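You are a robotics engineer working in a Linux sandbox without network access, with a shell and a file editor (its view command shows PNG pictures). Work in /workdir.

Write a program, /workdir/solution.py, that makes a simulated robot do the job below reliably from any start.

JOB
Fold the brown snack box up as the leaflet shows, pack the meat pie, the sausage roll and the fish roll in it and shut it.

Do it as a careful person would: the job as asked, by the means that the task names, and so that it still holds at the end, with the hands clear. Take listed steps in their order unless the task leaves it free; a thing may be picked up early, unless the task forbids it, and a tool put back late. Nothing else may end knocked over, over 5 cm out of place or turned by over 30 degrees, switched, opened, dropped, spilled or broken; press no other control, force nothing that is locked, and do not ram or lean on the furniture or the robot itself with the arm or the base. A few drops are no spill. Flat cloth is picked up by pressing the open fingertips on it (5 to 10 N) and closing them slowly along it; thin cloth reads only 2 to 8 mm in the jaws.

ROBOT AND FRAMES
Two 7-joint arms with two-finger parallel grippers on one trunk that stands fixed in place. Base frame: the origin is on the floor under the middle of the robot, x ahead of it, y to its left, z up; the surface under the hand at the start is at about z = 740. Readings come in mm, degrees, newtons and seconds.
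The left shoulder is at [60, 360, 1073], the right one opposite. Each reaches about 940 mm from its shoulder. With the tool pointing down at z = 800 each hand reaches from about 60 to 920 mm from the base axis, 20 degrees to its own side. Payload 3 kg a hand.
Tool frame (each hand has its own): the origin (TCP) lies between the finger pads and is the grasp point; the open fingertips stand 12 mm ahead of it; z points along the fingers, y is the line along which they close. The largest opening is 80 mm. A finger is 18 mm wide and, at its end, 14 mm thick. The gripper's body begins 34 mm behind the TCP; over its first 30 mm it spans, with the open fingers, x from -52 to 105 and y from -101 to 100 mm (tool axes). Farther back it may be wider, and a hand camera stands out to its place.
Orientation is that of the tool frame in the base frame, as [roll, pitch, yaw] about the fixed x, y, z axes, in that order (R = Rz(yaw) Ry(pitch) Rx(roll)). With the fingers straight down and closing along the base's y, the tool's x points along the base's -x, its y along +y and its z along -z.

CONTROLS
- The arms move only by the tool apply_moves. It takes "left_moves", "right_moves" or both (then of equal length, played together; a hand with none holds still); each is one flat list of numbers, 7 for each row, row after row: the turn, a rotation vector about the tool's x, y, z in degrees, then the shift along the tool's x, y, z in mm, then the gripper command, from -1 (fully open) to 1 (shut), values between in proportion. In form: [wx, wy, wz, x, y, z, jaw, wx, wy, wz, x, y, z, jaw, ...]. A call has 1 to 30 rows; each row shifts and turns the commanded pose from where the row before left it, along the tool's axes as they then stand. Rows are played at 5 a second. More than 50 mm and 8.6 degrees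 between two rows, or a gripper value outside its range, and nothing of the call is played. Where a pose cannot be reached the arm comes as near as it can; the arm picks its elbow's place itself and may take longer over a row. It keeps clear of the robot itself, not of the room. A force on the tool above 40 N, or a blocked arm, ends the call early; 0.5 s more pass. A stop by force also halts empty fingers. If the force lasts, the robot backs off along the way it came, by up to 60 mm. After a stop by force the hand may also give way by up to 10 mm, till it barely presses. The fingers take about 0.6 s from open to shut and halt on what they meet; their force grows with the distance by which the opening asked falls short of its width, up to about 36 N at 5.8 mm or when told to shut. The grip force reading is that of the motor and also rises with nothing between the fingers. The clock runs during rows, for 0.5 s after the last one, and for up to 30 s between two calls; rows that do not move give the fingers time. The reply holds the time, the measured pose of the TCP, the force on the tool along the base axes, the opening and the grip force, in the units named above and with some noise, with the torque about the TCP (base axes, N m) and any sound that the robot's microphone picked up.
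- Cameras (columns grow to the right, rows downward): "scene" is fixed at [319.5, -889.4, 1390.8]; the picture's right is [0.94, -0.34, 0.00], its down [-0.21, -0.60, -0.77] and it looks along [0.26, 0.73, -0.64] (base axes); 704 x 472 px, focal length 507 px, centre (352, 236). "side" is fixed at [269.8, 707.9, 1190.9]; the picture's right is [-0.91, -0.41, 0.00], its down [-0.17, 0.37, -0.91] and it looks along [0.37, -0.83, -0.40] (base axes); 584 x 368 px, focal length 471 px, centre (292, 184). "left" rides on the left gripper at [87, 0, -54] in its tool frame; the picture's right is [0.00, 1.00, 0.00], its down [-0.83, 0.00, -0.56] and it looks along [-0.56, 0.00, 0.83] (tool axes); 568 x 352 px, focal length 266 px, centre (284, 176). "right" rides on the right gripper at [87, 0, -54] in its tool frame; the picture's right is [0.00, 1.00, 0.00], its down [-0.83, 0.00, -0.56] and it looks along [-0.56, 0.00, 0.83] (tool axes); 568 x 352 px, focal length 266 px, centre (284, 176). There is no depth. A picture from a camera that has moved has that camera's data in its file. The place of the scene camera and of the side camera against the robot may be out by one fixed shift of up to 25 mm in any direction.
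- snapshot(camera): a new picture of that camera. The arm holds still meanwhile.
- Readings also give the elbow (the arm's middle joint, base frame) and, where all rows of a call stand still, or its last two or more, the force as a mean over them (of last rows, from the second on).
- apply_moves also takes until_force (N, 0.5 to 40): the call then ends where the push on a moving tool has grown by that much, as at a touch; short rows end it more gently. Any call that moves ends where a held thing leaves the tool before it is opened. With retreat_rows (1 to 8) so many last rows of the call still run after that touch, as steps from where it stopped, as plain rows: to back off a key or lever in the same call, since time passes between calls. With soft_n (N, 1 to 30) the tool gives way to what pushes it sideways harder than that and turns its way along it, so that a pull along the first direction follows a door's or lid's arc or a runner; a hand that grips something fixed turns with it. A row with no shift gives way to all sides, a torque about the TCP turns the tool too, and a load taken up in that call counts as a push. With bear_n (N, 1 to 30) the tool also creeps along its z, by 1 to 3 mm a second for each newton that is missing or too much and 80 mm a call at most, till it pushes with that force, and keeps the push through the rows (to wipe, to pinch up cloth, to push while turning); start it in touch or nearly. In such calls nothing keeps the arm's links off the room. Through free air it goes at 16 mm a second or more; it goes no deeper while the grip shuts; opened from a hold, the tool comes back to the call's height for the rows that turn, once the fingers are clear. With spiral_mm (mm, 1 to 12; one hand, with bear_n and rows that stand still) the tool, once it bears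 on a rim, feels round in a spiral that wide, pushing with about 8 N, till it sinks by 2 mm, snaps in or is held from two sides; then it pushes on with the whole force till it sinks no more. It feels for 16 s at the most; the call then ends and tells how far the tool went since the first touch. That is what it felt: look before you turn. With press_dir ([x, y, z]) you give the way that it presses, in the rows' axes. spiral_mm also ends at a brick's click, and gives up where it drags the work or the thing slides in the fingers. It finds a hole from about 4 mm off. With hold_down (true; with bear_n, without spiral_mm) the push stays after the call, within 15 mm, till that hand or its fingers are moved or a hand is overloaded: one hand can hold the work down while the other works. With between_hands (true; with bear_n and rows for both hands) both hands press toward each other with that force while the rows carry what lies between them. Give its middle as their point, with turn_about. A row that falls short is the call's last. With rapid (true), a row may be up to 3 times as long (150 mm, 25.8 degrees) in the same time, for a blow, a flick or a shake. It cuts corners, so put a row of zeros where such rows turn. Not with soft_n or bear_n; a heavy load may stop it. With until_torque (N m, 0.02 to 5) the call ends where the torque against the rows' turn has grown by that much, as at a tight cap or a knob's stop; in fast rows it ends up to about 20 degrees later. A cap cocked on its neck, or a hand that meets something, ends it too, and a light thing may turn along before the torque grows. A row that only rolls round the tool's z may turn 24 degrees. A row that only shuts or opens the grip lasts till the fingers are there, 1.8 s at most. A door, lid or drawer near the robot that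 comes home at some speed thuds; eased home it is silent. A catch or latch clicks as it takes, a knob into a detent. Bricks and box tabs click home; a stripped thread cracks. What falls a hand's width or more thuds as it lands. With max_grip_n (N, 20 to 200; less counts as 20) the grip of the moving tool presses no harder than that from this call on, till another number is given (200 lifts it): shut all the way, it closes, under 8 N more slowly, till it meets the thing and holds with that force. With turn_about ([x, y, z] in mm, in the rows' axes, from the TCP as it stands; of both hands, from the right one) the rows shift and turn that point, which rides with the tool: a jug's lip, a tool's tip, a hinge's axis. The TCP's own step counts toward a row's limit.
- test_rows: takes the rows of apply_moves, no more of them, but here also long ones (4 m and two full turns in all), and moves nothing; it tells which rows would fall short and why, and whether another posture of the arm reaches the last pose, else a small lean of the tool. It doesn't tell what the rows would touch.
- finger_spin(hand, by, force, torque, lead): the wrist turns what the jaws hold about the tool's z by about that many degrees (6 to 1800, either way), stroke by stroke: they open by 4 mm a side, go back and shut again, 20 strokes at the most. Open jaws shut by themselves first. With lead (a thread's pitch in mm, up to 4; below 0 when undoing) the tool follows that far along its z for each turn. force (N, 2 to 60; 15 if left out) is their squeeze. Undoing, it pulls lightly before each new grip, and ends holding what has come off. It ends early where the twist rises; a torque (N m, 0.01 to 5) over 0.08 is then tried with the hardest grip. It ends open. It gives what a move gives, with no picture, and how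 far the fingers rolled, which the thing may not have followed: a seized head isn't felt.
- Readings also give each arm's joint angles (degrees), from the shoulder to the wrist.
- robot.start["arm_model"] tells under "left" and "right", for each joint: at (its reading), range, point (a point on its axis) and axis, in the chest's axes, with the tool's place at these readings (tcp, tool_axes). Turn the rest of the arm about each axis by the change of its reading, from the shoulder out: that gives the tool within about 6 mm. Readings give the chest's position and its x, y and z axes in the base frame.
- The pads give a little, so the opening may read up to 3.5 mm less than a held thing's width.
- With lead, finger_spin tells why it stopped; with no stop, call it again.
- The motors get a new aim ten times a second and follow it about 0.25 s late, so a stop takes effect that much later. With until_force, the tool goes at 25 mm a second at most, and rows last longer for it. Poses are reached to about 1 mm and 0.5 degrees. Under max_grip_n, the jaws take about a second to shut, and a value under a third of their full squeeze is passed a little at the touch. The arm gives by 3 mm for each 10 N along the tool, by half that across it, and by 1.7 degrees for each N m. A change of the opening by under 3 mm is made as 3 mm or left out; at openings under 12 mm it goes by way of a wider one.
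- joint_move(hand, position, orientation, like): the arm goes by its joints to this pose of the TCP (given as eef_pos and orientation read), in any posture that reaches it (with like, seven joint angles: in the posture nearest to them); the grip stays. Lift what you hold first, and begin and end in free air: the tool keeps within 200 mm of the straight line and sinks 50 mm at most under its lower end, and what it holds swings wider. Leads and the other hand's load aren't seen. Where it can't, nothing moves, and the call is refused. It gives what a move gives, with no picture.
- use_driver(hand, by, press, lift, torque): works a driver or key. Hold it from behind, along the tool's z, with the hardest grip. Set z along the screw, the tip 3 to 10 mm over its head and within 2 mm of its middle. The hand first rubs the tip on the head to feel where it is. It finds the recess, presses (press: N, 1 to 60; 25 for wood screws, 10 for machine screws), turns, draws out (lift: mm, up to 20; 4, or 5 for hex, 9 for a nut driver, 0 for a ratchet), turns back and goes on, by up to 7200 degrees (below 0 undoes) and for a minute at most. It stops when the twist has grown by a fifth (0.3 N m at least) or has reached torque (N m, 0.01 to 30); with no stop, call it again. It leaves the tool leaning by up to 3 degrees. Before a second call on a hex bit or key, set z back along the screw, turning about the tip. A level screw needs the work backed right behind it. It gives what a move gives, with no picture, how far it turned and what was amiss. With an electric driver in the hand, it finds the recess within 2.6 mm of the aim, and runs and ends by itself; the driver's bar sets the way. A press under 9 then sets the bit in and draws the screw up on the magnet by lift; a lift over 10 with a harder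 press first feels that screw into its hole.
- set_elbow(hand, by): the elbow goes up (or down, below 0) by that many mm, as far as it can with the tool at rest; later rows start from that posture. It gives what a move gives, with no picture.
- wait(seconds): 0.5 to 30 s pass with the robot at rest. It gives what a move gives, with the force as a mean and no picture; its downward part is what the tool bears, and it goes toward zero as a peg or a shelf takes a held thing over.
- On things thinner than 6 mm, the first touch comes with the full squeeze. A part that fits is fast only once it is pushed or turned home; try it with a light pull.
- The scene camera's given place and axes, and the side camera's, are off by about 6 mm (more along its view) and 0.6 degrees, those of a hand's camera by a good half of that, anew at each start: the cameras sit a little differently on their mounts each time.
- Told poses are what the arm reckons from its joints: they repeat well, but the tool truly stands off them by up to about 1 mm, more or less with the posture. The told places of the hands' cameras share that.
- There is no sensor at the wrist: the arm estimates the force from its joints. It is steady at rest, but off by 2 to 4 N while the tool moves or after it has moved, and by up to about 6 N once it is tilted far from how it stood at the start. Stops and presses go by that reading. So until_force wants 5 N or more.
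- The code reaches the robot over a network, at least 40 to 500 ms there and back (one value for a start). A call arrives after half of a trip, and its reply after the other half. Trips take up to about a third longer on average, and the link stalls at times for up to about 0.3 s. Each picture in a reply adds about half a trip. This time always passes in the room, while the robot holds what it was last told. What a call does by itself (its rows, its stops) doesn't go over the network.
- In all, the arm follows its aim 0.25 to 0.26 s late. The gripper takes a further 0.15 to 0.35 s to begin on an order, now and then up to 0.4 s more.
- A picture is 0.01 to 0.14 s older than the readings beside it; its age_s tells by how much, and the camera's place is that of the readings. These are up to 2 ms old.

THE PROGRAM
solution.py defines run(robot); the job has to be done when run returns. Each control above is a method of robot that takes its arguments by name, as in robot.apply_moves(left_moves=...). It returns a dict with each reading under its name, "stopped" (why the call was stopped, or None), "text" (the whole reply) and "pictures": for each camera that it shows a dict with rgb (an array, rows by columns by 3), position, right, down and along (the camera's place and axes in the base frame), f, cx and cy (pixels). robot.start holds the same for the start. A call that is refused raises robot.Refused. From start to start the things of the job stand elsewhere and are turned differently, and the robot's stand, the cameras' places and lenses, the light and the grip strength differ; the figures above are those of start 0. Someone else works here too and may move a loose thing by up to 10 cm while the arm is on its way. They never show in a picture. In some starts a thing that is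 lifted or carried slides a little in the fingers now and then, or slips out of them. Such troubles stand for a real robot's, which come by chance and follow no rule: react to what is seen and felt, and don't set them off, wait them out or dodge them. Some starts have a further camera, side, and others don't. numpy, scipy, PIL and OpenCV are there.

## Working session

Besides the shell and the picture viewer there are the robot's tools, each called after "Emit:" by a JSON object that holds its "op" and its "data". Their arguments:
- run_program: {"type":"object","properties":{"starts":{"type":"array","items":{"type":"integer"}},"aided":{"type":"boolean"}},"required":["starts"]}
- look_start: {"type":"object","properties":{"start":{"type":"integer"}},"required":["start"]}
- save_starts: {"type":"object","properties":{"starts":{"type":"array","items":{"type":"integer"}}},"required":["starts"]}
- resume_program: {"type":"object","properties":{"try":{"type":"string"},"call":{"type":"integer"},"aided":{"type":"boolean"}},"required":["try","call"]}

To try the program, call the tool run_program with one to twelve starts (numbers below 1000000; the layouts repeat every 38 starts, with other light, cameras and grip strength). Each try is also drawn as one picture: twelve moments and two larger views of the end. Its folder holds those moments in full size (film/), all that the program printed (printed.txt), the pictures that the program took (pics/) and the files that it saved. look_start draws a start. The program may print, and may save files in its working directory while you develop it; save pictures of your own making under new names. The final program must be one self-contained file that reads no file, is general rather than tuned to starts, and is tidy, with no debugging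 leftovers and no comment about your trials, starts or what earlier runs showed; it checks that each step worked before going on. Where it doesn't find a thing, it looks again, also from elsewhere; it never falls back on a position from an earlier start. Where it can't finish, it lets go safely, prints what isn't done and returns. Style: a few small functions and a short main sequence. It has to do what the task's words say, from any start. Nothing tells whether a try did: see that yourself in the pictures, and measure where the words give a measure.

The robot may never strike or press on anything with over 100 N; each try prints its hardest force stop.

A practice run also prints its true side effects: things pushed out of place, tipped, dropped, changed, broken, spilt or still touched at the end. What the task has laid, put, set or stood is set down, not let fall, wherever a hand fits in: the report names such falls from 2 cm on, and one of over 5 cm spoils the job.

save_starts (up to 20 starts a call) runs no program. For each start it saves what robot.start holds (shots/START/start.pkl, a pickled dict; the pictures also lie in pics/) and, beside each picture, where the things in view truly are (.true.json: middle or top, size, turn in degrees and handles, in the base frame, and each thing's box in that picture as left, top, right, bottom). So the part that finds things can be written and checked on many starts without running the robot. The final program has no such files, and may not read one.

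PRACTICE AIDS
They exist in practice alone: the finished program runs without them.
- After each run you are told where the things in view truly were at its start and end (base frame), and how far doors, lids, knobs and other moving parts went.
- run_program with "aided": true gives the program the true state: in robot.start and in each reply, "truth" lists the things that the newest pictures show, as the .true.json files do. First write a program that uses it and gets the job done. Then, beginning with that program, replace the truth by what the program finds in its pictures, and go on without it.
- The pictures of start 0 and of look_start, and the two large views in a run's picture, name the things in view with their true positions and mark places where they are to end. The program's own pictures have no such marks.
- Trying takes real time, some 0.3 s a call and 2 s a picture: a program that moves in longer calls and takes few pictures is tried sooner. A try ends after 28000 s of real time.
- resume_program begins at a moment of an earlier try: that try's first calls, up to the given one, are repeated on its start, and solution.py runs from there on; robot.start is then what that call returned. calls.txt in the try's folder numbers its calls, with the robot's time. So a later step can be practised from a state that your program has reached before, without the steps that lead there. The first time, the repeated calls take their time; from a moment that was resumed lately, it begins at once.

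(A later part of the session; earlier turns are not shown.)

Emit:
{"op": "run_program", "data": {"starts": [71,75,65,66,69,70,72,73,60,61,74,38], "aided": true}}

```text
start 71: the program ran to its end; ended at 855 s after 385 calls; force stops 0; side effects: none; picture: runs/124_start71/film.png
truly, at the start (base frame, mm): brown snack box middle [588.0, -87.0, 741.0], turned 169.0 degrees; meat pie middle [520.0, 227.0, 753.0], turned 74.0 degrees; brown snack box inside top [588.0, -89.0, 743.0], turned 169.0 degrees; sausage roll middle [639.0, 335.0, 753.0], turned -141.0 degrees; fish roll middle [665.0, 182.0, 752.0], turned -7.0 degrees; brown snack box inner wall middle [624.0, 92.0, 741.0], turned to -0.0 degrees (shut 90.0, open 0.0); brown snack box back wall middle [564.0, -208.0, 741.0], turned to -0.0 degrees (shut 90.0, open 0.0); brown snack box wall top middle [618.0, 63.0, 741.0], turned to -0.0 degrees (shut 90.0, open 0.0); brown snack box right front ear middle [496.0, 56.0, 741.0], turned to -0.0 degrees (shut 90.0, open 0.0); brown snack box right back ear middle [449.0, -185.0, 741.0], turned to 0.0 degrees (shut 90.0, open 0.0); brown snack box left back ear middle [680.0, -231.0, 741.0], turned to 0.0 degrees (shut 90.0, open 0.0); brown snack box lid middle [541.0, -324.0, 741.0], turned to 0.0 degrees (shut 90.0, open 0.0); brown snack box right side middle [472.0, -64.0, 741.0], turned to 0.0 degrees (shut 90.0, open 0.0); brown snack box front wall middle [612.0, 34.0, 741.0], turned to -0.0 degrees (shut 90.0, open 0.0); brown snack box left side middle [704.0, -110.0, 741.0], turned to 0.0 degrees (shut 90.0, open 0.0); brown snack box right lid wing middle [435.0, -307.0, 741.0], turned to 0.0 degrees (shut 90.0, open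 0.0)
truly, at the end (base frame, mm): brown snack box middle [531.0, -18.0, 741.0], turned -180.0 degrees; meat pie middle [495.0, 2.0, 756.0], turned 89.0 degrees; brown snack box inside top [531.0, -20.0, 743.0], turned -180.0 degrees; sausage roll middle [577.0, -1.0, 756.0], turned 90.0 degrees; fish roll middle [541.0, -81.0, 755.0], turned 1.0 degrees; brown snack box wall top middle [530.0, 75.0, 795.0], turned to 85.5 degrees (shut 90.0, open 0.0); brown snack box right front ear middle [468.0, 75.0, 768.0], turned to 89.6 degrees (shut 90.0, open 0.0); brown snack box front wall middle [530.0, 79.0, 768.0], turned to 89.5 degrees (shut 90.0, open 0.0); brown snack box inner wall middle [530.0, 72.0, 769.0], turned to 93.9 degrees (shut 90.0, open 0.0); brown snack box lid flap middle [530.0, 67.0, 770.0], turned to 86.8 degrees (shut 90.0, open 0.0); brown snack box right lid wing middle [444.0, -23.0, 772.0], turned to 91.2 degrees (shut 90.0, open 0.0); brown snack box right side middle [439.0, -19.0, 768.0], turned to 89.9 degrees (shut 90.0, open 0.0); brown snack box lid middle [531.0, -25.0, 793.0], turned to 92.9 degrees (shut 90.0, open 0.0); brown snack box left front ear middle [593.0, 76.0, 768.0], turned to 89.6 degrees (shut 90.0, open 0.0); brown snack box back wall middle [532.0, -116.0, 768.0], turned to 87.9 degrees (shut 90.0, open 0.0); brown snack box left back ear middle [594.0, -110.0, 768.0], turned to 91.6 degrees (shut 90.0, open 0.0)
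truly, parts that move: brown snack box inner wall turns from 90 (shut) to 0 (open) degrees: -0 at the start, -9.9 to 109.5 on the way, 93.9 at the end; brown snack box back wall turns from 90 (shut) to 0 (open) degrees: -0 at the start, -6.2 to 90.6 on the way, 87.9 at the end; brown snack box wall top turns from 90 (shut) to 0 (open) degrees: -0 at the start, -0 to 142.5 on the way, 85.5 at the end; brown snack box right front ear turns from 90 (shut) to 0 (open) degrees: -0 at the start, -68.1 to 144.3 on the way, 89.6 at the end; brown snack box right back ear turns from 90 (shut) to 0 (open) degrees: 0 at the start, -68.1 to 171.6 on the way, 91.8 at the end; brown snack box left back ear turns from 90 (shut) to 0 (open) degrees: 0 at the start, -55.3 to 165.9 on the way, 91.6 at the end; brown snack box lid turns from 90 (shut) to 0 (open) degrees: 0 at the start, -2 to 92.9 on the way, 92.9 at the end; brown snack box right side turns from 90 (shut) to 0 (open) degrees: 0 at the start, 0 to 157.9 on the way, 89.9 at the end
The box is folded, packed and shut.

start 75: the program ran to its end; ended at 917 s after 398 calls; force stops 0; side effects: none; picture: runs/124_start75/film.png
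truly, at the start (base frame, mm): brown snack box middle [642.0, -150.0, 741.0], turned -179.0 degrees; meat pie middle [549.0, 197.0, 753.0], turned 19.0 degrees; brown snack box inside top [642.0, -152.0, 743.0], turned -179.0 degrees; sausage roll middle [677.0, 167.0, 753.0], turned -56.0 degrees; fish roll middle [824.0, 170.0, 752.0], turned 86.0 degrees; brown snack box right side middle [523.0, -152.0, 741.0], turned to 0.0 degrees (shut 90.0, open 0.0); brown snack box right back ear middle [525.0, -274.0, 741.0], turned to 0.0 degrees (shut 90.0, open 0.0); brown snack box right front ear middle [522.0, -29.0, 741.0], turned to -0.0 degrees (shut 90.0, open 0.0); brown snack box back wall middle [643.0, -273.0, 741.0], turned to -0.0 degrees (shut 90.0, open 0.0); brown snack box front wall middle [640.0, -27.0, 741.0], turned to -0.0 degrees (shut 90.0, open 0.0); brown snack box wall top middle [640.0, 3.0, 741.0], turned to -0.0 degrees (shut 90.0, open 0.0); brown snack box right lid wing middle [537.0, -396.0, 741.0], turned to 0.0 degrees (shut 90.0, open 0.0); brown snack box inner wall middle [639.0, 32.0, 741.0], turned to -0.0 degrees (shut 90.0, open 0.0); brown snack box left side middle [760.0, -149.0, 741.0], turned to 0.0 degrees (shut 90.0, open 0.0); brown snack box lid middle [644.0, -391.0, 741.0], turned to 0.0 degrees (shut 90.0, open 0.0); brown snack box left back ear middle [761.0, -271.0, 741.0], turned to 0.0 degrees (shut 90.0, open 0.0)
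truly, at the end (base frame, mm): brown snack box middle [541.0, -20.0, 741.0], turned 180.0 degrees; meat pie middle [505.0, -3.0, 756.0], turned -91.0 degrees; brown snack box inside top [541.0, -22.0, 743.0], turned 180.0 degrees; sausage roll middle [586.0, -4.0, 756.0], turned -90.0 degrees; fish roll middle [546.0, -82.0, 755.0], turned 180.0 degrees; brown snack box wall top middle [541.0, 73.0, 794.0], turned to 91.2 degrees (shut 90.0, open 0.0); brown snack box right front ear middle [479.0, 73.0, 768.0], turned to 89.6 degrees (shut 90.0, open 0.0); brown snack box front wall middle [541.0, 77.0, 768.0], turned to 89.5 degrees (shut 90.0, open 0.0); brown snack box inner wall middle [541.0, 70.0, 768.0], turned to 88.5 degrees (shut 90.0, open 0.0); brown snack box lid flap middle [541.0, 65.0, 767.0], turned to 86.0 degrees (shut 90.0, open 0.0); brown snack box right side middle [449.0, -20.0, 768.0], turned to 90.2 degrees (shut 90.0, open 0.0); brown snack box right lid wing middle [455.0, -24.0, 771.0], turned to 92.3 degrees (shut 90.0, open 0.0); brown snack box lid middle [541.0, -27.0, 792.0], turned to 93.4 degrees (shut 90.0, open 0.0); brown snack box left front ear middle [603.0, 73.0, 768.0], turned to 89.6 degrees (shut 90.0, open 0.0); brown snack box back wall middle [540.0, -118.0, 768.0], turned to 88.3 degrees (shut 90.0, open 0.0); brown snack box left back ear middle [603.0, -111.0, 768.0], turned to 94.6 degrees (shut 90.0, open 0.0)
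truly, parts that move: brown snack box right side turns from 90 (shut) to 0 (open) degrees: 0 at the start, 0 to 159.4 on the way, 90.2 at the end; brown snack box right back ear turns from 90 (shut) to 0 (open) degrees: 0 at the start, -73.3 to 169.3 on the way, 95 at the end; brown snack box right front ear turns from 90 (shut) to 0 (open) degrees: -0 at the start, -73.3 to 144 on the way, 89.6 at the end; brown snack box back wall turns from 90 (shut) to 0 (open) degrees: -0 at the start, -5.4 to 90.7 on the way, 88.3 at the end; brown snack box front wall turns from 90 (shut) to 0 (open) degrees: -0 at the start, -0.8 to 90.7 on the way, 89.5 at the end; brown snack box wall top turns from 90 (shut) to 0 (open) degrees: -0 at the start, -0.1 to 143.2 on the way, 91.2 at the end; brown snack box right lid wing turns from 90 (shut) to 0 (open) degrees: 0 at the start, 0 to 161.9 on the way, 92.3 at the end; brown snack box inner wall turns from 90 (shut) to 0 (open) degrees: -0 at the start, -11.4 to 109.3 on the way, 88.5 at the end
The box is folded, packed and shut.

start 65: the program ran to its end; ended at 971 s after 361 calls; force stops 1, the hardest at 40 N; side effects: none; picture: runs/124_start65/film.png
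truly, at the start (base frame, mm): brown snack box middle [569.0, -94.0, 741.0], turned -150.0 degrees; meat pie middle [422.0, 224.0, 753.0], turned 30.0 degrees; brown snack box inside top [570.0, -96.0, 743.0], turned -150.0 degrees; sausage roll middle [735.0, 234.0, 753.0], turned 107.0 degrees; fish roll middle [578.0, 320.0, 752.0], turned 176.0 degrees; brown snack box back wall middle [630.0, -202.0, 741.0], turned to -0.0 degrees (shut 90.0, open 0.0); brown snack box left back ear middle [732.0, -143.0, 741.0], turned to 0.0 degrees (shut 90.0, open 0.0); brown snack box left front ear middle [611.0, 70.0, 741.0], turned to -0.0 degrees (shut 90.0, open 0.0); brown snack box left side middle [672.0, -36.0, 741.0], turned to 0.0 degrees (shut 90.0, open 0.0); brown snack box inner wall middle [479.0, 64.0, 741.0], turned to -0.0 degrees (shut 90.0, open 0.0); brown snack box wall top middle [493.0, 39.0, 741.0], turned to -0.0 degrees (shut 90.0, open 0.0); brown snack box right back ear middle [527.0, -259.0, 741.0], turned to 0.0 degrees (shut 90.0, open 0.0); brown snack box lid middle [688.0, -304.0, 741.0], turned to 0.0 degrees (shut 90.0, open 0.0); brown snack box left lid wing middle [784.0, -254.0, 741.0], turned to 0.0 degrees (shut 90.0, open 0.0); brown snack box right side middle [466.0, -153.0, 741.0], turned to 0.0 degrees (shut 90.0, open 0.0); brown snack box front wall middle [508.0, 13.0, 741.0], turned to -0.0 degrees (shut 90.0, open 0.0)
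truly, at the end (base frame, mm): brown snack box middle [501.0, -16.0, 741.0], turned 180.0 degrees; meat pie middle [464.0, 5.0, 756.0], turned -91.0 degrees; brown snack box inside top [501.0, -18.0, 743.0], turned 180.0 degrees; sausage roll middle [546.0, 2.0, 756.0], turned 90.0 degrees; fish roll middle [507.0, -77.0, 755.0], turned -180.0 degrees; brown snack box wall top middle [501.0, 77.0, 795.0], turned to 85.8 degrees (shut 90.0, open 0.0); brown snack box right front ear middle [439.0, 77.0, 768.0], turned to 89.6 degrees (shut 90.0, open 0.0); brown snack box front wall middle [501.0, 80.0, 768.0], turned to 89.5 degrees (shut 90.0, open 0.0); brown snack box inner wall middle [501.0, 74.0, 769.0], turned to 94.7 degrees (shut 90.0, open 0.0); brown snack box lid flap middle [501.0, 70.0, 767.0], turned to 85.1 degrees (shut 90.0, open 0.0); brown snack box right side middle [409.0, -16.0, 768.0], turned to 90.1 degrees (shut 90.0, open 0.0); brown snack box right lid wing middle [415.0, -19.0, 771.0], turned to 93.0 degrees (shut 90.0, open 0.0); brown snack box lid middle [501.0, -23.0, 792.0], turned to 93.4 degrees (shut 90.0, open 0.0); brown snack box left front ear middle [564.0, 77.0, 768.0], turned to 89.6 degrees (shut 90.0, open 0.0); brown snack box back wall middle [500.0, -114.0, 768.0], turned to 88.3 degrees (shut 90.0, open 0.0); brown snack box left back ear middle [562.0, -108.0, 768.0], turned to 94.8 degrees (shut 90.0, open 0.0)
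truly, parts that move: brown snack box back wall turns from 90 (shut) to 0 (open) degrees: -0 at the start, -4.9 to 90.7 on the way, 88.3 at the end; brown snack box left back ear turns from 90 (shut) to 0 (open) degrees: 0 at the start, -54.1 to 166 on the way, 94.8 at the end; brown snack box left front ear turns from 90 (shut) to 0 (open) degrees: -0 at the start, -58.2 to 143.8 on the way, 89.6 at the end; brown snack box left side turns from 90 (shut) to 0 (open) degrees: 0 at the start, 0 to 154.8 on the way, 89.4 at the end; brown snack box inner wall turns from 90 (shut) to 0 (open) degrees: -0 at the start, -7.4 to 108 on the way, 94.7 at the end; brown snack box wall top turns from 90 (shut) to 0 (open) degrees: -0 at the start, -0 to 143.8 on the way, 85.8 at the end; brown snack box right back ear turns from 90 (shut) to 0 (open) degrees: 0 at the start, -69.3 to 171.8 on the way, 95.1 at the end; brown snack box lid turns from 90 (shut) to 0 (open) degrees: 0 at the start, -2 to 93.4 on the way, 93.4 at the end
The box is folded, packed and shut.

start 66: the program ran to its end; ended at 1118 s after 446 calls; force stops 0; side effects: none; picture: runs/124_start66/film.png
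truly, at the start (base frame, mm): brown snack box middle [732.0, -231.0, 741.0], turned 179.0 degrees; meat pie middle [587.0, 100.0, 753.0], turned 97.0 degrees; brown snack box inside top [732.0, -233.0, 743.0], turned 179.0 degrees; sausage roll middle [857.0, 64.0, 753.0], turned -128.0 degrees; fish roll middle [722.0, 290.0, 752.0], turned 75.0 degrees; brown snack box right side middle [614.0, -230.0, 741.0], turned to 0.0 degrees (shut 90.0, open 0.0); brown snack box right front ear middle [615.0, -108.0, 741.0], turned to -0.0 degrees (shut 90.0, open 0.0); brown snack box right back ear middle [612.0, -353.0, 741.0], turned to 0.0 degrees (shut 90.0, open 0.0); brown snack box front wall middle [733.0, -108.0, 741.0], turned to -0.0 degrees (shut 90.0, open 0.0); brown snack box wall top middle [734.0, -78.0, 741.0], turned to -0.0 degrees (shut 90.0, open 0.0); brown snack box inner wall middle [734.0, -49.0, 741.0], turned to -0.0 degrees (shut 90.0, open 0.0); brown snack box back wall middle [730.0, -355.0, 741.0], turned to -0.0 degrees (shut 90.0, open 0.0); brown snack box right lid wing middle [621.0, -475.0, 741.0], turned to 0.0 degrees (shut 90.0, open 0.0); brown snack box left side middle [850.0, -233.0, 741.0], turned to 0.0 degrees (shut 90.0, open 0.0); brown snack box left front ear middle [851.0, -110.0, 741.0], turned to -0.0 degrees (shut 90.0, open 0.0); brown snack box lid middle [729.0, -473.0, 741.0], turned to 0.0 degrees (shut 90.0, open 0.0)
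truly, at the end (base frame, mm): brown snack box middle [582.0, -21.0, 741.0], turned -180.0 degrees; meat pie middle [544.0, -3.0, 756.0], turned 90.0 degrees; brown snack box inside top [582.0, -23.0, 743.0], turned -180.0 degrees; sausage roll middle [628.0, -4.0, 756.0], turned -90.0 degrees; fish roll middle [589.0, -83.0, 755.0], turned 180.0 degrees; brown snack box wall top middle [581.0, 72.0, 795.0], turned to 89.6 degrees (shut 90.0, open 0.0); brown snack box right front ear middle [519.0, 72.0, 768.0], turned to 89.6 degrees (shut 90.0, open 0.0); brown snack box front wall middle [581.0, 76.0, 768.0], turned to 89.5 degrees (shut 90.0, open 0.0); brown snack box inner wall middle [581.0, 69.0, 768.0], turned to 90.4 degrees (shut 90.0, open 0.0); brown snack box lid flap middle [581.0, 65.0, 766.0], turned to 85.7 degrees (shut 90.0, open 0.0); brown snack box right side middle [490.0, -22.0, 768.0], turned to 90.1 degrees (shut 90.0, open 0.0); brown snack box right lid wing middle [495.0, -25.0, 770.0], turned to 90.1 degrees (shut 90.0, open 0.0); brown snack box lid middle [582.0, -28.0, 791.0], turned to 93.4 degrees (shut 90.0, open 0.0); brown snack box left front ear middle [644.0, 73.0, 768.0], turned to 89.6 degrees (shut 90.0, open 0.0); brown snack box back wall middle [582.0, -118.0, 768.0], turned to 88.5 degrees (shut 90.0, open 0.0); brown snack box left back ear middle [645.0, -111.0, 768.0], turned to 95.9 degrees (shut 90.0, open 0.0)
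truly, parts that move: brown snack box right side turns from 90 (shut) to 0 (open) degrees: 0 at the start, 0 to 155 on the way, 90.1 at the end; brown snack box right front ear turns from 90 (shut) to 0 (open) degrees: -0 at the start, -59.2 to 144.3 on the way, 89.6 at the end; brown snack box right back ear turns from 90 (shut) to 0 (open) degrees: 0 at the start, -59.1 to 168.8 on the way, 96.2 at the end; brown snack box front wall turns from 90 (shut) to 0 (open) degrees: -0 at the start, -1.7 to 90.7 on the way, 89.5 at the end; brown snack box wall top turns from 90 (shut) to 0 (open) degrees: -0 at the start, -0.1 to 143.7 on the way, 89.6 at the end; brown snack box inner wall turns from 90 (shut) to 0 (open) degrees: -0 at the start, -11.2 to 108.9 on the way, 90.4 at the end; brown snack box back wall turns from 90 (shut) to 0 (open) degrees: -0 at the start, -4.9 to 90.7 on the way, 88.5 at the end; brown snack box right lid wing turns from 90 (shut) to 0 (open) degrees: 0 at the start, 0 to 156.1 on the way, 90.1 at the end
The box is folded, packed and shut.

start 69: the program ran to its end; ended at 930 s after 430 calls; force stops 0; side effects: none; picture: runs/124_start69/film.png
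truly, at the start (base frame, mm): brown snack box middle [652.0, -130.0, 741.0], turned 179.0 degrees; meat pie middle [750.0, 295.0, 753.0], turned 159.0 degrees; brown snack box inside top [652.0, -132.0, 743.0], turned 179.0 degrees; sausage roll middle [712.0, 181.0, 753.0], turned -138.0 degrees; fish roll middle [858.0, 128.0, 752.0], turned -159.0 degrees; brown snack box back wall middle [649.0, -253.0, 741.0], turned to -0.0 degrees (shut 90.0, open 0.0); brown snack box right side middle [533.0, -128.0, 741.0], turned to -0.0 degrees (shut 90.0, open 0.0); brown snack box right back ear middle [531.0, -250.0, 741.0], turned to 0.0 degrees (shut 90.0, open 0.0); brown snack box left side middle [770.0, -132.0, 741.0], turned to 0.0 degrees (shut 90.0, open 0.0); brown snack box left back ear middle [767.0, -255.0, 741.0], turned to 0.0 degrees (shut 90.0, open 0.0); brown snack box front wall middle [654.0, -7.0, 741.0], turned to -0.0 degrees (shut 90.0, open 0.0); brown snack box lid middle [647.0, -371.0, 741.0], turned to 0.0 degrees (shut 90.0, open 0.0); brown snack box wall top middle [654.0, 23.0, 741.0], turned to -0.0 degrees (shut 90.0, open 0.0); brown snack box right front ear middle [536.0, -5.0, 741.0], turned to -0.0 degrees (shut 90.0, open 0.0); brown snack box left front ear middle [772.0, -10.0, 741.0], turned to -0.0 degrees (shut 90.0, open 0.0); brown snack box right lid wing middle [539.0, -373.0, 741.0], turned to 0.0 degrees (shut 90.0, open 0.0)
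truly, at the end (base frame, mm): brown snack box middle [639.0, -21.0, 741.0], turned 180.0 degrees; meat pie middle [602.0, -2.0, 756.0], turned 90.0 degrees; brown snack box inside top [639.0, -23.0, 743.0], turned 180.0 degrees; sausage roll middle [684.0, -4.0, 756.0], turned 90.0 degrees; fish roll middle [644.0, -83.0, 755.0], turned -180.0 degrees; brown snack box wall top middle [639.0, 72.0, 795.0], turned to 87.3 degrees (shut 90.0, open 0.0); brown snack box right front ear middle [577.0, 72.0, 768.0], turned to 89.6 degrees (shut 90.0, open 0.0); brown snack box front wall middle [639.0, 76.0, 768.0], turned to 89.5 degrees (shut 90.0, open 0.0); brown snack box inner wall middle [639.0, 69.0, 769.0], turned to 92.6 degrees (shut 90.0, open 0.0); brown snack box lid flap middle [639.0, 64.0, 767.0], turned to 85.0 degrees (shut 90.0, open 0.0); brown snack box right side middle [547.0, -21.0, 768.0], turned to 90.0 degrees (shut 90.0, open 0.0); brown snack box right lid wing middle [552.0, -25.0, 771.0], turned to 90.8 degrees (shut 90.0, open 0.0); brown snack box lid middle [639.0, -28.0, 792.0], turned to 94.1 degrees (shut 90.0, open 0.0); brown snack box left front ear middle [702.0, 72.0, 768.0], turned to 89.6 degrees (shut 90.0, open 0.0); brown snack box back wall middle [639.0, -119.0, 768.0], turned to 87.7 degrees (shut 90.0, open 0.0); brown snack box left back ear middle [701.0, -115.0, 768.0], turned to 89.6 degrees (shut 90.0, open 0.0)
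truly, parts that move: brown snack box back wall turns from 90 (shut) to 0 (open) degrees: -0 at the start, -3.3 to 90.7 on the way, 87.7 at the end; brown snack box right side turns from 90 (shut) to 0 (open) degrees: -0 at the start, -0 to 158.7 on the way, 90 at the end; brown snack box right back ear turns from 90 (shut) to 0 (open) degrees: 0 at the start, -71 to 169.1 on the way, 89.7 at the end; brown snack box left side turns from 90 (shut) to 0 (open) degrees: 0 at the start, 0 to 155.3 on the way, 89.7 at the end; brown snack box left back ear turns from 90 (shut) to 0 (open) degrees: 0 at the start, -56.7 to 167.3 on the way, 89.6 at the end; brown snack box front wall turns from 90 (shut) to 0 (open) degrees: -0 at the start, -0 to 90.6 on the way, 89.5 at the end; brown snack box lid turns from 90 (shut) to 0 (open) degrees: 0 at the start, -2.1 to 94.1 on the way, 94.1 at the end; brown snack box wall top turns from 90 (shut) to 0 (open) degrees: -0 at the start, -0 to 142.6 on the way, 87.3 at the end
The box is folded, packed and shut.

start 70: the program ran to its end; ended at 1021 s after 404 calls; force stops 0; side effects: none; picture: runs/124_start70/film.png
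truly, at the start (base frame, mm): brown snack box middle [623.0, -52.0, 741.0], turned 161.0 degrees; meat pie middle [577.0, 299.0, 753.0], turned -44.0 degrees; brown snack box inside top [623.0, -54.0, 743.0], turned 161.0 degrees; sausage roll middle [705.0, 234.0, 753.0], turned -135.0 degrees; fish roll middle [837.0, 307.0, 752.0], turned -166.0 degrees; brown snack box back wall middle [584.0, -169.0, 741.0], turned to -0.0 degrees (shut 90.0, open 0.0); brown snack box left back ear middle [696.0, -206.0, 741.0], turned to 0.0 degrees (shut 90.0, open 0.0); brown snack box left side middle [735.0, -91.0, 741.0], turned to 0.0 degrees (shut 90.0, open 0.0); brown snack box right back ear middle [472.0, -130.0, 741.0], turned to 0.0 degrees (shut 90.0, open 0.0); brown snack box right side middle [512.0, -14.0, 741.0], turned to 0.0 degrees (shut 90.0, open 0.0); brown snack box lid middle [546.0, -281.0, 741.0], turned to 0.0 degrees (shut 90.0, open 0.0); brown snack box left lid wing middle [647.0, -319.0, 741.0], turned to 0.0 degrees (shut 90.0, open 0.0); brown snack box front wall middle [663.0, 64.0, 741.0], turned to -0.0 degrees (shut 90.0, open 0.0); brown snack box left front ear middle [775.0, 26.0, 741.0], turned to -0.0 degrees (shut 90.0, open 0.0); brown snack box wall top middle [673.0, 93.0, 741.0], turned to -0.0 degrees (shut 90.0, open 0.0); brown snack box inner wall middle [682.0, 120.0, 741.0], turned to -0.0 degrees (shut 90.0, open 0.0)
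truly, at the end (base frame, mm): brown snack box middle [582.0, -18.0, 741.0], turned 179.0 degrees; meat pie middle [546.0, 1.0, 756.0], turned -92.0 degrees; brown snack box inside top [582.0, -20.0, 743.0], turned 179.0 degrees; sausage roll middle [628.0, -2.0, 756.0], turned -90.0 degrees; fish roll middle [589.0, -81.0, 755.0], turned -180.0 degrees; brown snack box wall top middle [583.0, 75.0, 795.0], turned to 88.1 degrees (shut 90.0, open 0.0); brown snack box right front ear middle [521.0, 76.0, 768.0], turned to 89.6 degrees (shut 90.0, open 0.0); brown snack box front wall middle [583.0, 78.0, 768.0], turned to 89.5 degrees (shut 90.0, open 0.0); brown snack box inner wall middle [583.0, 72.0, 769.0], turned to 91.6 degrees (shut 90.0, open 0.0); brown snack box lid flap middle [583.0, 67.0, 769.0], turned to 86.5 degrees (shut 90.0, open 0.0); brown snack box right lid wing middle [495.0, -21.0, 772.0], turned to 90.9 degrees (shut 90.0, open 0.0); brown snack box right side middle [490.0, -17.0, 768.0], turned to 90.0 degrees (shut 90.0, open 0.0); brown snack box lid middle [582.0, -25.0, 793.0], turned to 92.9 degrees (shut 90.0, open 0.0); brown snack box left front ear middle [645.0, 74.0, 768.0], turned to 89.6 degrees (shut 90.0, open 0.0); brown snack box back wall middle [581.0, -116.0, 768.0], turned to 88.1 degrees (shut 90.0, open 0.0); brown snack box left back ear middle [643.0, -111.0, 768.0], turned to 93.4 degrees (shut 90.0, open 0.0)
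truly, parts that move: brown snack box back wall turns from 90 (shut) to 0 (open) degrees: -0 at the start, -4.5 to 90.7 on the way, 88.1 at the end; brown snack box left back ear turns from 90 (shut) to 0 (open) degrees: 0 at the start, -55.4 to 166.6 on the way, 93.4 at the end; brown snack box left side turns from 90 (shut) to 0 (open) degrees: 0 at the start, 0 to 155 on the way, 89.3 at the end; brown snack box right back ear turns from 90 (shut) to 0 (open) degrees: 0 at the start, -61.1 to 167.8 on the way, 93.8 at the end; brown snack box right side turns from 90 (shut) to 0 (open) degrees: 0 at the start, 0 to 155.6 on the way, 90 at the end; brown snack box lid turns from 90 (shut) to 0 (open) degrees: 0 at the start, -2 to 92.9 on the way, 92.9 at the end; brown snack box left lid wing turns from 90 (shut) to 0 (open) degrees: 0 at the start, 0 to 155.9 on the way, 90.4 at the end; brown snack box front wall turns from 90 (shut) to 0 (open) degrees: -0 at the start, -0.2 to 90.5 on the way, 89.5 at the end
The box is folded, packed and shut.

start 72: the program ran to its end; ended at 888 s after 387 calls; force stops 0; side effects: none; picture: runs/124_start72/film.png
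truly, at the start (base frame, mm): brown snack box middle [677.0, -124.0, 741.0], turned -164.0 degrees; meat pie middle [613.0, 270.0, 753.0], turned 48.0 degrees; brown snack box inside top [677.0, -125.0, 743.0], turned -164.0 degrees; sausage roll middle [723.0, 306.0, 753.0], turned 81.0 degrees; fish roll middle [796.0, 133.0, 752.0], turned 22.0 degrees; brown snack box right side middle [563.0, -156.0, 741.0], turned to 0.0 degrees (shut 90.0, open 0.0); brown snack box right back ear middle [597.0, -274.0, 741.0], turned to 0.0 degrees (shut 90.0, open 0.0); brown snack box right front ear middle [530.0, -38.0, 741.0], turned to -0.0 degrees (shut 90.0, open 0.0); brown snack box back wall middle [711.0, -242.0, 741.0], turned to -0.0 degrees (shut 90.0, open 0.0); brown snack box right lid wing middle [640.0, -389.0, 741.0], turned to 0.0 degrees (shut 90.0, open 0.0); brown snack box front wall middle [643.0, -5.0, 741.0], turned to -0.0 degrees (shut 90.0, open 0.0); brown snack box wall top middle [635.0, 24.0, 741.0], turned to -0.0 degrees (shut 90.0, open 0.0); brown snack box lid middle [743.0, -356.0, 741.0], turned to 0.0 degrees (shut 90.0, open 0.0); brown snack box inner wall middle [626.0, 52.0, 741.0], turned to -0.0 degrees (shut 90.0, open 0.0); brown snack box left side middle [790.0, -91.0, 741.0], turned to 0.0 degrees (shut 90.0, open 0.0); brown snack box left back ear middle [824.0, -209.0, 741.0], turned to 0.0 degrees (shut 90.0, open 0.0)
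truly, at the end (base frame, mm): brown snack box middle [636.0, -21.0, 741.0], turned 179.0 degrees; meat pie middle [599.0, -2.0, 756.0], turned 89.0 degrees; brown snack box inside top [636.0, -23.0, 743.0], turned 179.0 degrees; sausage roll middle [681.0, -7.0, 756.0], turned 89.0 degrees; fish roll middle [644.0, -84.0, 755.0], turned 0.0 degrees; brown snack box wall top middle [638.0, 72.0, 795.0], turned to 86.3 degrees (shut 90.0, open 0.0); brown snack box right front ear middle [576.0, 74.0, 768.0], turned to 89.6 degrees (shut 90.0, open 0.0); brown snack box front wall middle [638.0, 76.0, 768.0], turned to 89.5 degrees (shut 90.0, open 0.0); brown snack box inner wall middle [638.0, 69.0, 769.0], turned to 93.9 degrees (shut 90.0, open 0.0); brown snack box lid flap middle [638.0, 65.0, 770.0], turned to 86.0 degrees (shut 90.0, open 0.0); brown snack box right lid wing middle [549.0, -23.0, 772.0], turned to 90.8 degrees (shut 90.0, open 0.0); brown snack box right side middle [545.0, -19.0, 768.0], turned to 90.3 degrees (shut 90.0, open 0.0); brown snack box lid middle [636.0, -28.0, 793.0], turned to 92.8 degrees (shut 90.0, open 0.0); brown snack box left front ear middle [700.0, 71.0, 768.0], turned to 89.6 degrees (shut 90.0, open 0.0); brown snack box back wall middle [634.0, -119.0, 768.0], turned to 88.1 degrees (shut 90.0, open 0.0); brown snack box left back ear middle [696.0, -114.0, 768.0], turned to 93.4 degrees (shut 90.0, open 0.0)
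truly, parts that move: brown snack box right side turns from 90 (shut) to 0 (open) degrees: 0 at the start, 0 to 159.7 on the way, 90.3 at the end; brown snack box right back ear turns from 90 (shut) to 0 (open) degrees: 0 at the start, -74 to 167.2 on the way, 93.9 at the end; brown snack box right front ear turns from 90 (shut) to 0 (open) degrees: -0 at the start, -74.1 to 144.5 on the way, 89.6 at the end; brown snack box back wall turns from 90 (shut) to 0 (open) degrees: -0 at the start, -5.3 to 90.7 on the way, 88.1 at the end; brown snack box right lid wing turns from 90 (shut) to 0 (open) degrees: 0 at the start, 0 to 158.7 on the way, 90.8 at the end; brown snack box front wall turns from 90 (shut) to 0 (open) degrees: -0 at the start, -0.1 to 90.6 on the way, 89.5 at the end; brown snack box wall top turns from 90 (shut) to 0 (open) degrees: -0 at the start, -0 to 142.5 on the way, 86.3 at the end; brown snack box lid turns from 90 (shut) to 0 (open) degrees: 0 at the start, -2.2 to 92.8 on the way, 92.8 at the end
The box is folded, packed and shut.

start 73: the program ran to its end; ended at 981 s after 442 calls; force stops 0; side effects: none; picture: runs/124_start73/film.png
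truly, at the start (base frame, mm): brown snack box middle [633.0, -260.0, 741.0], turned 147.0 degrees; meat pie middle [568.0, 111.0, 753.0], turned -79.0 degrees; brown snack box inside top [632.0, -262.0, 743.0], turned 147.0 degrees; sausage roll middle [712.0, 93.0, 753.0], turned 25.0 degrees; fish roll middle [839.0, 12.0, 752.0], turned 145.0 degrees; brown snack box right back ear middle [467.0, -297.0, 741.0], turned to 0.0 degrees (shut 90.0, open 0.0); brown snack box back wall middle [565.0, -363.0, 741.0], turned to -0.0 degrees (shut 90.0, open 0.0); brown snack box right side middle [534.0, -195.0, 741.0], turned to 0.0 degrees (shut 90.0, open 0.0); brown snack box right lid wing middle [408.0, -405.0, 741.0], turned to 0.0 degrees (shut 90.0, open 0.0); brown snack box lid middle [499.0, -461.0, 741.0], turned to 0.0 degrees (shut 90.0, open 0.0); brown snack box left back ear middle [663.0, -428.0, 741.0], turned to 0.0 degrees (shut 90.0, open 0.0); brown snack box left side middle [731.0, -325.0, 741.0], turned to -0.0 degrees (shut 90.0, open 0.0); brown snack box right front ear middle [602.0, -93.0, 741.0], turned to -0.0 degrees (shut 90.0, open 0.0); brown snack box front wall middle [701.0, -157.0, 741.0], turned to -0.0 degrees (shut 90.0, open 0.0); brown snack box wall top middle [717.0, -132.0, 741.0], turned to -0.0 degrees (shut 90.0, open 0.0); brown snack box left lid wing middle [588.0, -524.0, 741.0], turned to 0.0 degrees (shut 90.0, open 0.0)
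truly, at the end (base frame, mm): brown snack box middle [591.0, -22.0, 741.0], turned 180.0 degrees; meat pie middle [553.0, -3.0, 756.0], turned -90.0 degrees; brown snack box inside top [591.0, -24.0, 743.0], turned 180.0 degrees; sausage roll middle [636.0, -6.0, 756.0], turned -90.0 degrees; fish roll middle [598.0, -82.0, 755.0], turned 180.0 degrees; brown snack box wall top middle [591.0, 71.0, 795.0], turned to 89.2 degrees (shut 90.0, open 0.0); brown snack box right front ear middle [529.0, 71.0, 768.0], turned to 89.6 degrees (shut 90.0, open 0.0); brown snack box front wall middle [591.0, 75.0, 768.0], turned to 89.5 degrees (shut 90.0, open 0.0); brown snack box lid flap middle [591.0, 63.0, 770.0], turned to 86.8 degrees (shut 90.0, open 0.0); brown snack box inner wall middle [591.0, 68.0, 768.0], turned to 90.5 degrees (shut 90.0, open 0.0); brown snack box right lid wing middle [504.0, -25.0, 772.0], turned to 92.3 degrees (shut 90.0, open 0.0); brown snack box right side middle [499.0, -22.0, 768.0], turned to 90.2 degrees (shut 90.0, open 0.0); brown snack box lid middle [591.0, -29.0, 793.0], turned to 92.5 degrees (shut 90.0, open 0.0); brown snack box left front ear middle [653.0, 71.0, 768.0], turned to 89.6 degrees (shut 90.0, open 0.0); brown snack box back wall middle [590.0, -120.0, 768.0], turned to 88.2 degrees (shut 90.0, open 0.0); brown snack box left back ear middle [653.0, -114.0, 768.0], turned to 93.7 degrees (shut 90.0, open 0.0)
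truly, parts that move: brown snack box right back ear turns from 90 (shut) to 0 (open) degrees: 0 at the start, -71 to 169.7 on the way, 94.4 at the end; brown snack box back wall turns from 90 (shut) to 0 (open) degrees: -0 at the start, -5.9 to 90.7 on the way, 88.2 at the end; brown snack box right side turns from 90 (shut) to 0 (open) degrees: 0 at the start, 0 to 158.7 on the way, 90.2 at the end; brown snack box right lid wing turns from 90 (shut) to 0 (open) degrees: 0 at the start, 0 to 161.7 on the way, 92.3 at the end; brown snack box lid turns from 90 (shut) to 0 (open) degrees: 0 at the start, -2 to 92.5 on the way, 92.5 at the end; brown snack box left back ear turns from 90 (shut) to 0 (open) degrees: 0 at the start, -54.7 to 167.4 on the way, 93.7 at the end; brown snack box left side turns from 90 (shut) to 0 (open) degrees: -0 at the start, -0 to 155.1 on the way, 89.3 at the end; brown snack box right front ear turns from 90 (shut) to 0 (open) degrees: -0 at the start, -71 to 144.2 on the way, 89.6 at the end
The box is folded, packed and shut.

start 60: the program ran to its end; ended at 1118 s after 476 calls; force stops 1, the hardest at 40 N; side effects: none; picture: runs/124_start60/film.png
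truly, at the start (base frame, mm): brown snack box middle [562.0, -247.0, 741.0], turned 180.0 degrees; meat pie middle [485.0, 56.0, 753.0], turned -116.0 degrees; brown snack box inside top [562.0, -249.0, 743.0], turned 180.0 degrees; sausage roll middle [729.0, 5.0, 753.0], turned 107.0 degrees; fish roll middle [621.0, 63.0, 752.0], turned -106.0 degrees; brown snack box back wall middle [562.0, -371.0, 741.0], turned to -0.0 degrees (shut 90.0, open 0.0); brown snack box left back ear middle [680.0, -370.0, 741.0], turned to 0.0 degrees (shut 90.0, open 0.0); brown snack box right back ear middle [444.0, -370.0, 741.0], turned to 0.0 degrees (shut 90.0, open 0.0); brown snack box left side middle [681.0, -248.0, 741.0], turned to 0.0 degrees (shut 90.0, open 0.0); brown snack box right side middle [444.0, -247.0, 741.0], turned to 0.0 degrees (shut 90.0, open 0.0); brown snack box lid middle [562.0, -489.0, 741.0], turned to 0.0 degrees (shut 90.0, open 0.0); brown snack box left lid wing middle [670.0, -492.0, 741.0], turned to 0.0 degrees (shut 90.0, open 0.0); brown snack box right lid wing middle [454.0, -492.0, 741.0], turned to 0.0 degrees (shut 90.0, open 0.0); brown snack box front wall middle [563.0, -124.0, 741.0], turned to -0.0 degrees (shut 90.0, open 0.0); brown snack box inner wall middle [563.0, -65.0, 741.0], turned to -0.0 degrees (shut 90.0, open 0.0); brown snack box left front ear middle [681.0, -125.0, 741.0], turned to -0.0 degrees (shut 90.0, open 0.0)
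truly, at the end (base frame, mm): brown snack box middle [498.0, -18.0, 741.0], turned 180.0 degrees; meat pie middle [463.0, 0.0, 756.0], turned -91.0 degrees; brown snack box inside top [498.0, -19.0, 743.0], turned 180.0 degrees; sausage roll middle [545.0, -1.0, 756.0], turned 90.0 degrees; fish roll middle [503.0, -80.0, 755.0], turned 0.0 degrees; brown snack box wall top middle [498.0, 76.0, 795.0], turned to 85.3 degrees (shut 90.0, open 0.0); brown snack box right front ear middle [436.0, 76.0, 768.0], turned to 89.6 degrees (shut 90.0, open 0.0); brown snack box front wall middle [498.0, 79.0, 768.0], turned to 89.5 degrees (shut 90.0, open 0.0); brown snack box inner wall middle [498.0, 73.0, 769.0], turned to 94.8 degrees (shut 90.0, open 0.0); brown snack box lid flap middle [498.0, 68.0, 766.0], turned to 84.8 degrees (shut 90.0, open 0.0); brown snack box right side middle [407.0, -18.0, 768.0], turned to 90.2 degrees (shut 90.0, open 0.0); brown snack box right lid wing middle [412.0, -22.0, 770.0], turned to 92.4 degrees (shut 90.0, open 0.0); brown snack box lid middle [498.0, -25.0, 791.0], turned to 94.0 degrees (shut 90.0, open 0.0); brown snack box left front ear middle [561.0, 76.0, 768.0], turned to 89.6 degrees (shut 90.0, open 0.0); brown snack box back wall middle [498.0, -115.0, 768.0], turned to 87.9 degrees (shut 90.0, open 0.0); brown snack box left back ear middle [560.0, -110.0, 768.0], turned to 91.1 degrees (shut 90.0, open 0.0)
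truly, parts that move: brown snack box back wall turns from 90 (shut) to 0 (open) degrees: -0 at the start, -5.4 to 90.7 on the way, 87.9 at the end; brown snack box left back ear turns from 90 (shut) to 0 (open) degrees: 0 at the start, -53.7 to 167.5 on the way, 91.1 at the end; brown snack box right back ear turns from 90 (shut) to 0 (open) degrees: 0 at the start, -69.9 to 168.3 on the way, 91.2 at the end; brown snack box left side turns from 90 (shut) to 0 (open) degrees: 0 at the start, 0 to 155.1 on the way, 89.6 at the end; brown snack box right side turns from 90 (shut) to 0 (open) degrees: 0 at the start, 0 to 158.4 on the way, 90.2 at the end; brown snack box lid turns from 90 (shut) to 0 (open) degrees: 0 at the start, -2.1 to 94 on the way, 94 at the end; brown snack box left lid wing turns from 90 (shut) to 0 (open) degrees: 0 at the start, 0 to 163 on the way, 93.5 at the end; brown snack box right lid wing turns from 90 (shut) to 0 (open) degrees: 0 at the start, 0 to 161.1 on the way, 92.4 at the end
Could not roll the inner wall over: the tabs do not click in.
The box is folded, packed and shut.

start 61: the program ran to its end; ended at 819 s after 381 calls; force stops 0; side effects: none; picture: runs/124_start61/film.png
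truly, at the start (base frame, mm): brown snack box middle [655.0, -108.0, 741.0], turned 151.0 degrees; meat pie middle [614.0, 199.0, 753.0], turned -153.0 degrees; brown snack box inside top [654.0, -109.0, 743.0], turned 151.0 degrees; sausage roll middle [795.0, 226.0, 753.0], turned 126.0 degrees; fish roll middle [564.0, 325.0, 752.0], turned -168.0 degrees; brown snack box back wall middle [596.0, -216.0, 741.0], turned to -0.0 degrees (shut 90.0, open 0.0); brown snack box right back ear middle [493.0, -158.0, 741.0], turned to 0.0 degrees (shut 90.0, open 0.0); brown snack box left back ear middle [699.0, -272.0, 741.0], turned to 0.0 degrees (shut 90.0, open 0.0); brown snack box right side middle [552.0, -51.0, 741.0], turned to 0.0 degrees (shut 90.0, open 0.0); brown snack box left side middle [759.0, -165.0, 741.0], turned to 0.0 degrees (shut 90.0, open 0.0); brown snack box lid middle [539.0, -319.0, 741.0], turned to 0.0 degrees (shut 90.0, open 0.0); brown snack box front wall middle [715.0, 0.0, 741.0], turned to -0.0 degrees (shut 90.0, open 0.0); brown snack box right lid wing middle [442.0, -270.0, 741.0], turned to 0.0 degrees (shut 90.0, open 0.0); brown snack box left lid wing middle [631.0, -374.0, 741.0], turned to 0.0 degrees (shut 90.0, open 0.0); brown snack box right front ear middle [611.0, 57.0, 741.0], turned to -0.0 degrees (shut 90.0, open 0.0); brown snack box wall top middle [729.0, 26.0, 741.0], turned to -0.0 degrees (shut 90.0, open 0.0)
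truly, at the end (base frame, mm): brown snack box middle [583.0, -20.0, 741.0], turned 180.0 degrees; meat pie middle [547.0, 0.0, 756.0], turned 89.0 degrees; brown snack box inside top [583.0, -22.0, 743.0], turned 180.0 degrees; sausage roll middle [629.0, -2.0, 756.0], turned 90.0 degrees; fish roll middle [591.0, -83.0, 755.0], turned -180.0 degrees; brown snack box wall top middle [583.0, 73.0, 794.0], turned to 90.9 degrees (shut 90.0, open 0.0); brown snack box right front ear middle [521.0, 73.0, 768.0], turned to 89.6 degrees (shut 90.0, open 0.0); brown snack box front wall middle [583.0, 77.0, 768.0], turned to 89.5 degrees (shut 90.0, open 0.0); brown snack box inner wall middle [583.0, 70.0, 768.0], turned to 89.1 degrees (shut 90.0, open 0.0); brown snack box lid flap middle [583.0, 65.0, 766.0], turned to 84.6 degrees (shut 90.0, open 0.0); brown snack box right side middle [491.0, -20.0, 768.0], turned to 89.7 degrees (shut 90.0, open 0.0); brown snack box right lid wing middle [496.0, -24.0, 770.0], turned to 90.9 degrees (shut 90.0, open 0.0); brown snack box lid middle [583.0, -27.0, 791.0], turned to 94.3 degrees (shut 90.0, open 0.0); brown snack box left front ear middle [645.0, 73.0, 768.0], turned to 89.6 degrees (shut 90.0, open 0.0); brown snack box back wall middle [582.0, -118.0, 768.0], turned to 87.8 degrees (shut 90.0, open 0.0); brown snack box left back ear middle [645.0, -114.0, 768.0], turned to 89.5 degrees (shut 90.0, open 0.0)
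truly, parts that move: brown snack box back wall turns from 90 (shut) to 0 (open) degrees: -0 at the start, -5.8 to 90.6 on the way, 87.8 at the end; brown snack box right back ear turns from 90 (shut) to 0 (open) degrees: 0 at the start, -61.5 to 168 on the way, 89.5 at the end; brown snack box left back ear turns from 90 (shut) to 0 (open) degrees: 0 at the start, -54.7 to 166.9 on the way, 89.5 at the end; brown snack box right side turns from 90 (shut) to 0 (open) degrees: 0 at the start, 0 to 155.8 on the way, 89.7 at the end; brown snack box left side turns from 90 (shut) to 0 (open) degrees: 0 at the start, 0 to 154.8 on the way, 89.6 at the end; brown snack box lid turns from 90 (shut) to 0 (open) degrees: 0 at the start, -2 to 94.3 on the way, 94.3 at the end; brown snack box front wall turns from 90 (shut) to 0 (open) degrees: -0 at the start, -0.6 to 90.9 on the way, 89.5 at the end; brown snack box right lid wing turns from 90 (shut) to 0 (open) degrees: 0 at the start, 0 to 159.7 on the way, 90.9 at the end
The box is folded, packed and shut.

start 74: the program ran to its end; ended at 893 s after 413 calls; force stops 0; side effects: none; picture: runs/124_start74/film.png
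truly, at the start (base frame, mm): brown snack box middle [660.0, -168.0, 741.0], turned 163.0 degrees; meat pie middle [511.0, 125.0, 753.0], turned 138.0 degrees; brown snack box inside top [660.0, -170.0, 743.0], turned 163.0 degrees; sausage roll middle [654.0, 133.0, 753.0], turned 121.0 degrees; fish roll middle [752.0, 389.0, 752.0], turned 4.0 degrees; brown snack box back wall middle [625.0, -286.0, 741.0], turned to -0.0 degrees (shut 90.0, open 0.0); brown snack box right back ear middle [512.0, -252.0, 741.0], turned to 0.0 degrees (shut 90.0, open 0.0); brown snack box right side middle [547.0, -134.0, 741.0], turned to 0.0 degrees (shut 90.0, open 0.0); brown snack box left back ear middle [738.0, -319.0, 741.0], turned to 0.0 degrees (shut 90.0, open 0.0); brown snack box left side middle [773.0, -202.0, 741.0], turned to 0.0 degrees (shut 90.0, open 0.0); brown snack box lid middle [591.0, -399.0, 741.0], turned to 0.0 degrees (shut 90.0, open 0.0); brown snack box front wall middle [695.0, -50.0, 741.0], turned to -0.0 degrees (shut 90.0, open 0.0); brown snack box right lid wing middle [486.0, -372.0, 741.0], turned to 0.0 degrees (shut 90.0, open 0.0); brown snack box right front ear middle [582.0, -17.0, 741.0], turned to -0.0 degrees (shut 90.0, open 0.0); brown snack box wall top middle [704.0, -21.0, 741.0], turned to -0.0 degrees (shut 90.0, open 0.0); brown snack box left lid wing middle [693.0, -433.0, 741.0], turned to 0.0 degrees (shut 90.0, open 0.0)
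truly, at the end (base frame, mm): brown snack box middle [536.0, -21.0, 741.0], turned 180.0 degrees; meat pie middle [500.0, -5.0, 756.0], turned 90.0 degrees; brown snack box inside top [536.0, -23.0, 743.0], turned 180.0 degrees; sausage roll middle [581.0, -5.0, 756.0], turned 90.0 degrees; fish roll middle [540.0, -85.0, 755.0], turned 0.0 degrees; brown snack box wall top middle [536.0, 72.0, 795.0], turned to 88.8 degrees (shut 90.0, open 0.0); brown snack box right front ear middle [474.0, 73.0, 768.0], turned to 89.6 degrees (shut 90.0, open 0.0); brown snack box front wall middle [536.0, 76.0, 768.0], turned to 89.5 degrees (shut 90.0, open 0.0); brown snack box inner wall middle [536.0, 69.0, 769.0], turned to 91.7 degrees (shut 90.0, open 0.0); brown snack box lid flap middle [536.0, 65.0, 770.0], turned to 85.9 degrees (shut 90.0, open 0.0); brown snack box right lid wing middle [450.0, -24.0, 772.0], turned to 93.2 degrees (shut 90.0, open 0.0); brown snack box right side middle [444.0, -21.0, 768.0], turned to 90.1 degrees (shut 90.0, open 0.0); brown snack box lid middle [536.0, -28.0, 793.0], turned to 92.7 degrees (shut 90.0, open 0.0); brown snack box left front ear middle [599.0, 72.0, 768.0], turned to 89.6 degrees (shut 90.0, open 0.0); brown snack box back wall middle [535.0, -119.0, 768.0], turned to 88.2 degrees (shut 90.0, open 0.0); brown snack box left back ear middle [598.0, -113.0, 768.0], turned to 94.0 degrees (shut 90.0, open 0.0)
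truly, parts that move: brown snack box back wall turns from 90 (shut) to 0 (open) degrees: -0 at the start, -6 to 90.6 on the way, 88.2 at the end; brown snack box right back ear turns from 90 (shut) to 0 (open) degrees: 0 at the start, -73 to 167.2 on the way, 94.5 at the end; brown snack box right side turns from 90 (shut) to 0 (open) degrees: 0 at the start, 0 to 159.4 on the way, 90.1 at the end; brown snack box left back ear turns from 90 (shut) to 0 (open) degrees: 0 at the start, -53.4 to 167.7 on the way, 94 at the end; brown snack box left side turns from 90 (shut) to 0 (open) degrees: 0 at the start, 0 to 154.9 on the way, 89.2 at the end; brown snack box lid turns from 90 (shut) to 0 (open) degrees: 0 at the start, -2 to 92.7 on the way, 92.7 at the end; brown snack box front wall turns from 90 (shut) to 0 (open) degrees: -0 at the start, -0.1 to 90.5 on the way, 89.5 at the end; brown snack box right lid wing turns from 90 (shut) to 0 (open) degrees: 0 at the start, 0 to 163.9 on the way, 93.2 at the end
The box is folded, packed and shut.

start 38: the program ran to its end; ended at 870 s after 383 calls; force stops 1, the hardest at 40 N; side effects: none; picture: runs/124_start38/film.png
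truly, at the start (base frame, mm): brown snack box middle [600.0, -181.0, 741.0], turned 175.0 degrees; meat pie middle [554.0, 150.0, 753.0], turned 83.0 degrees; brown snack box inside top [600.0, -183.0, 743.0], turned 175.0 degrees; sausage roll middle [784.0, 65.0, 753.0], turned 99.0 degrees; fish roll middle [585.0, 277.0, 752.0], turned -7.0 degrees; brown snack box back wall middle [591.0, -304.0, 741.0], turned to -0.0 degrees (shut 90.0, open 0.0); brown snack box right back ear middle [473.0, -294.0, 741.0], turned to 0.0 degrees (shut 90.0, open 0.0); brown snack box lid middle [581.0, -422.0, 741.0], turned to 0.0 degrees (shut 90.0, open 0.0); brown snack box left back ear middle [708.0, -313.0, 741.0], turned to 0.0 degrees (shut 90.0, open 0.0); brown snack box right side middle [483.0, -172.0, 741.0], turned to 0.0 degrees (shut 90.0, open 0.0); brown snack box right lid wing middle [473.0, -416.0, 741.0], turned to 0.0 degrees (shut 90.0, open 0.0); brown snack box left side middle [718.0, -191.0, 741.0], turned to 0.0 degrees (shut 90.0, open 0.0); brown snack box left lid wing middle [688.0, -434.0, 741.0], turned to 0.0 degrees (shut 90.0, open 0.0); brown snack box front wall middle [610.0, -58.0, 741.0], turned to -0.0 degrees (shut 90.0, open 0.0); brown snack box right front ear middle [493.0, -50.0, 741.0], turned to -0.0 degrees (shut 90.0, open 0.0); brown snack box lid flap middle [572.0, -535.0, 741.0], turned to 0.0 degrees (shut 90.0, open 0.0)
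truly, at the end (base frame, mm): brown snack box middle [491.0, -18.0, 741.0], turned 180.0 degrees; meat pie middle [456.0, 2.0, 756.0], turned 89.0 degrees; brown snack box inside top [491.0, -20.0, 743.0], turned 180.0 degrees; sausage roll middle [537.0, -2.0, 756.0], turned 90.0 degrees; fish roll middle [498.0, -83.0, 755.0], turned 0.0 degrees; brown snack box wall top middle [492.0, 75.0, 795.0], turned to 89.6 degrees (shut 90.0, open 0.0); brown snack box right front ear middle [429.0, 75.0, 768.0], turned to 89.6 degrees (shut 90.0, open 0.0); brown snack box front wall middle [492.0, 79.0, 768.0], turned to 89.5 degrees (shut 90.0, open 0.0); brown snack box inner wall middle [492.0, 72.0, 768.0], turned to 90.2 degrees (shut 90.0, open 0.0); brown snack box lid flap middle [492.0, 67.0, 767.0], turned to 85.4 degrees (shut 90.0, open 0.0); brown snack box right side middle [400.0, -18.0, 768.0], turned to 89.9 degrees (shut 90.0, open 0.0); brown snack box right lid wing middle [404.0, -22.0, 771.0], turned to 89.3 degrees (shut 90.0, open 0.0); brown snack box lid middle [491.0, -25.0, 792.0], turned to 93.8 degrees (shut 90.0, open 0.0); brown snack box left front ear middle [554.0, 75.0, 768.0], turned to 89.6 degrees (shut 90.0, open 0.0); brown snack box back wall middle [491.0, -116.0, 768.0], turned to 87.7 degrees (shut 90.0, open 0.0); brown snack box left back ear middle [554.0, -112.0, 768.0], turned to 89.9 degrees (shut 90.0, open 0.0)
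truly, parts that move: brown snack box back wall turns from 90 (shut) to 0 (open) degrees: -0 at the start, -6.3 to 90.6 on the way, 87.7 at the end; brown snack box right back ear turns from 90 (shut) to 0 (open) degrees: 0 at the start, -68.4 to 165.4 on the way, 89.9 at the end; brown snack box lid turns from 90 (shut) to 0 (open) degrees: 0 at the start, -2.1 to 93.8 on the way, 93.8 at the end; brown snack box left back ear turns from 90 (shut) to 0 (open) degrees: 0 at the start, -53.3 to 169.2 on the way, 89.9 at the end; brown snack box right side turns from 90 (shut) to 0 (open) degrees: 0 at the start, 0 to 157.9 on the way, 89.9 at the end; brown snack box right lid wing turns from 90 (shut) to 0 (open) degrees: 0 at the start, 0 to 155.7 on the way, 89.3 at the end; brown snack box left side turns from 90 (shut) to 0 (open) degrees: 0 at the start, 0 to 155 on the way, 89.4 at the end; brown snack box left lid wing turns from 90 (shut) to 0 (open) degrees: 0 at the start, 0 to 158 on the way, 90.5 at the end
The box is folded, packed and shut.
```

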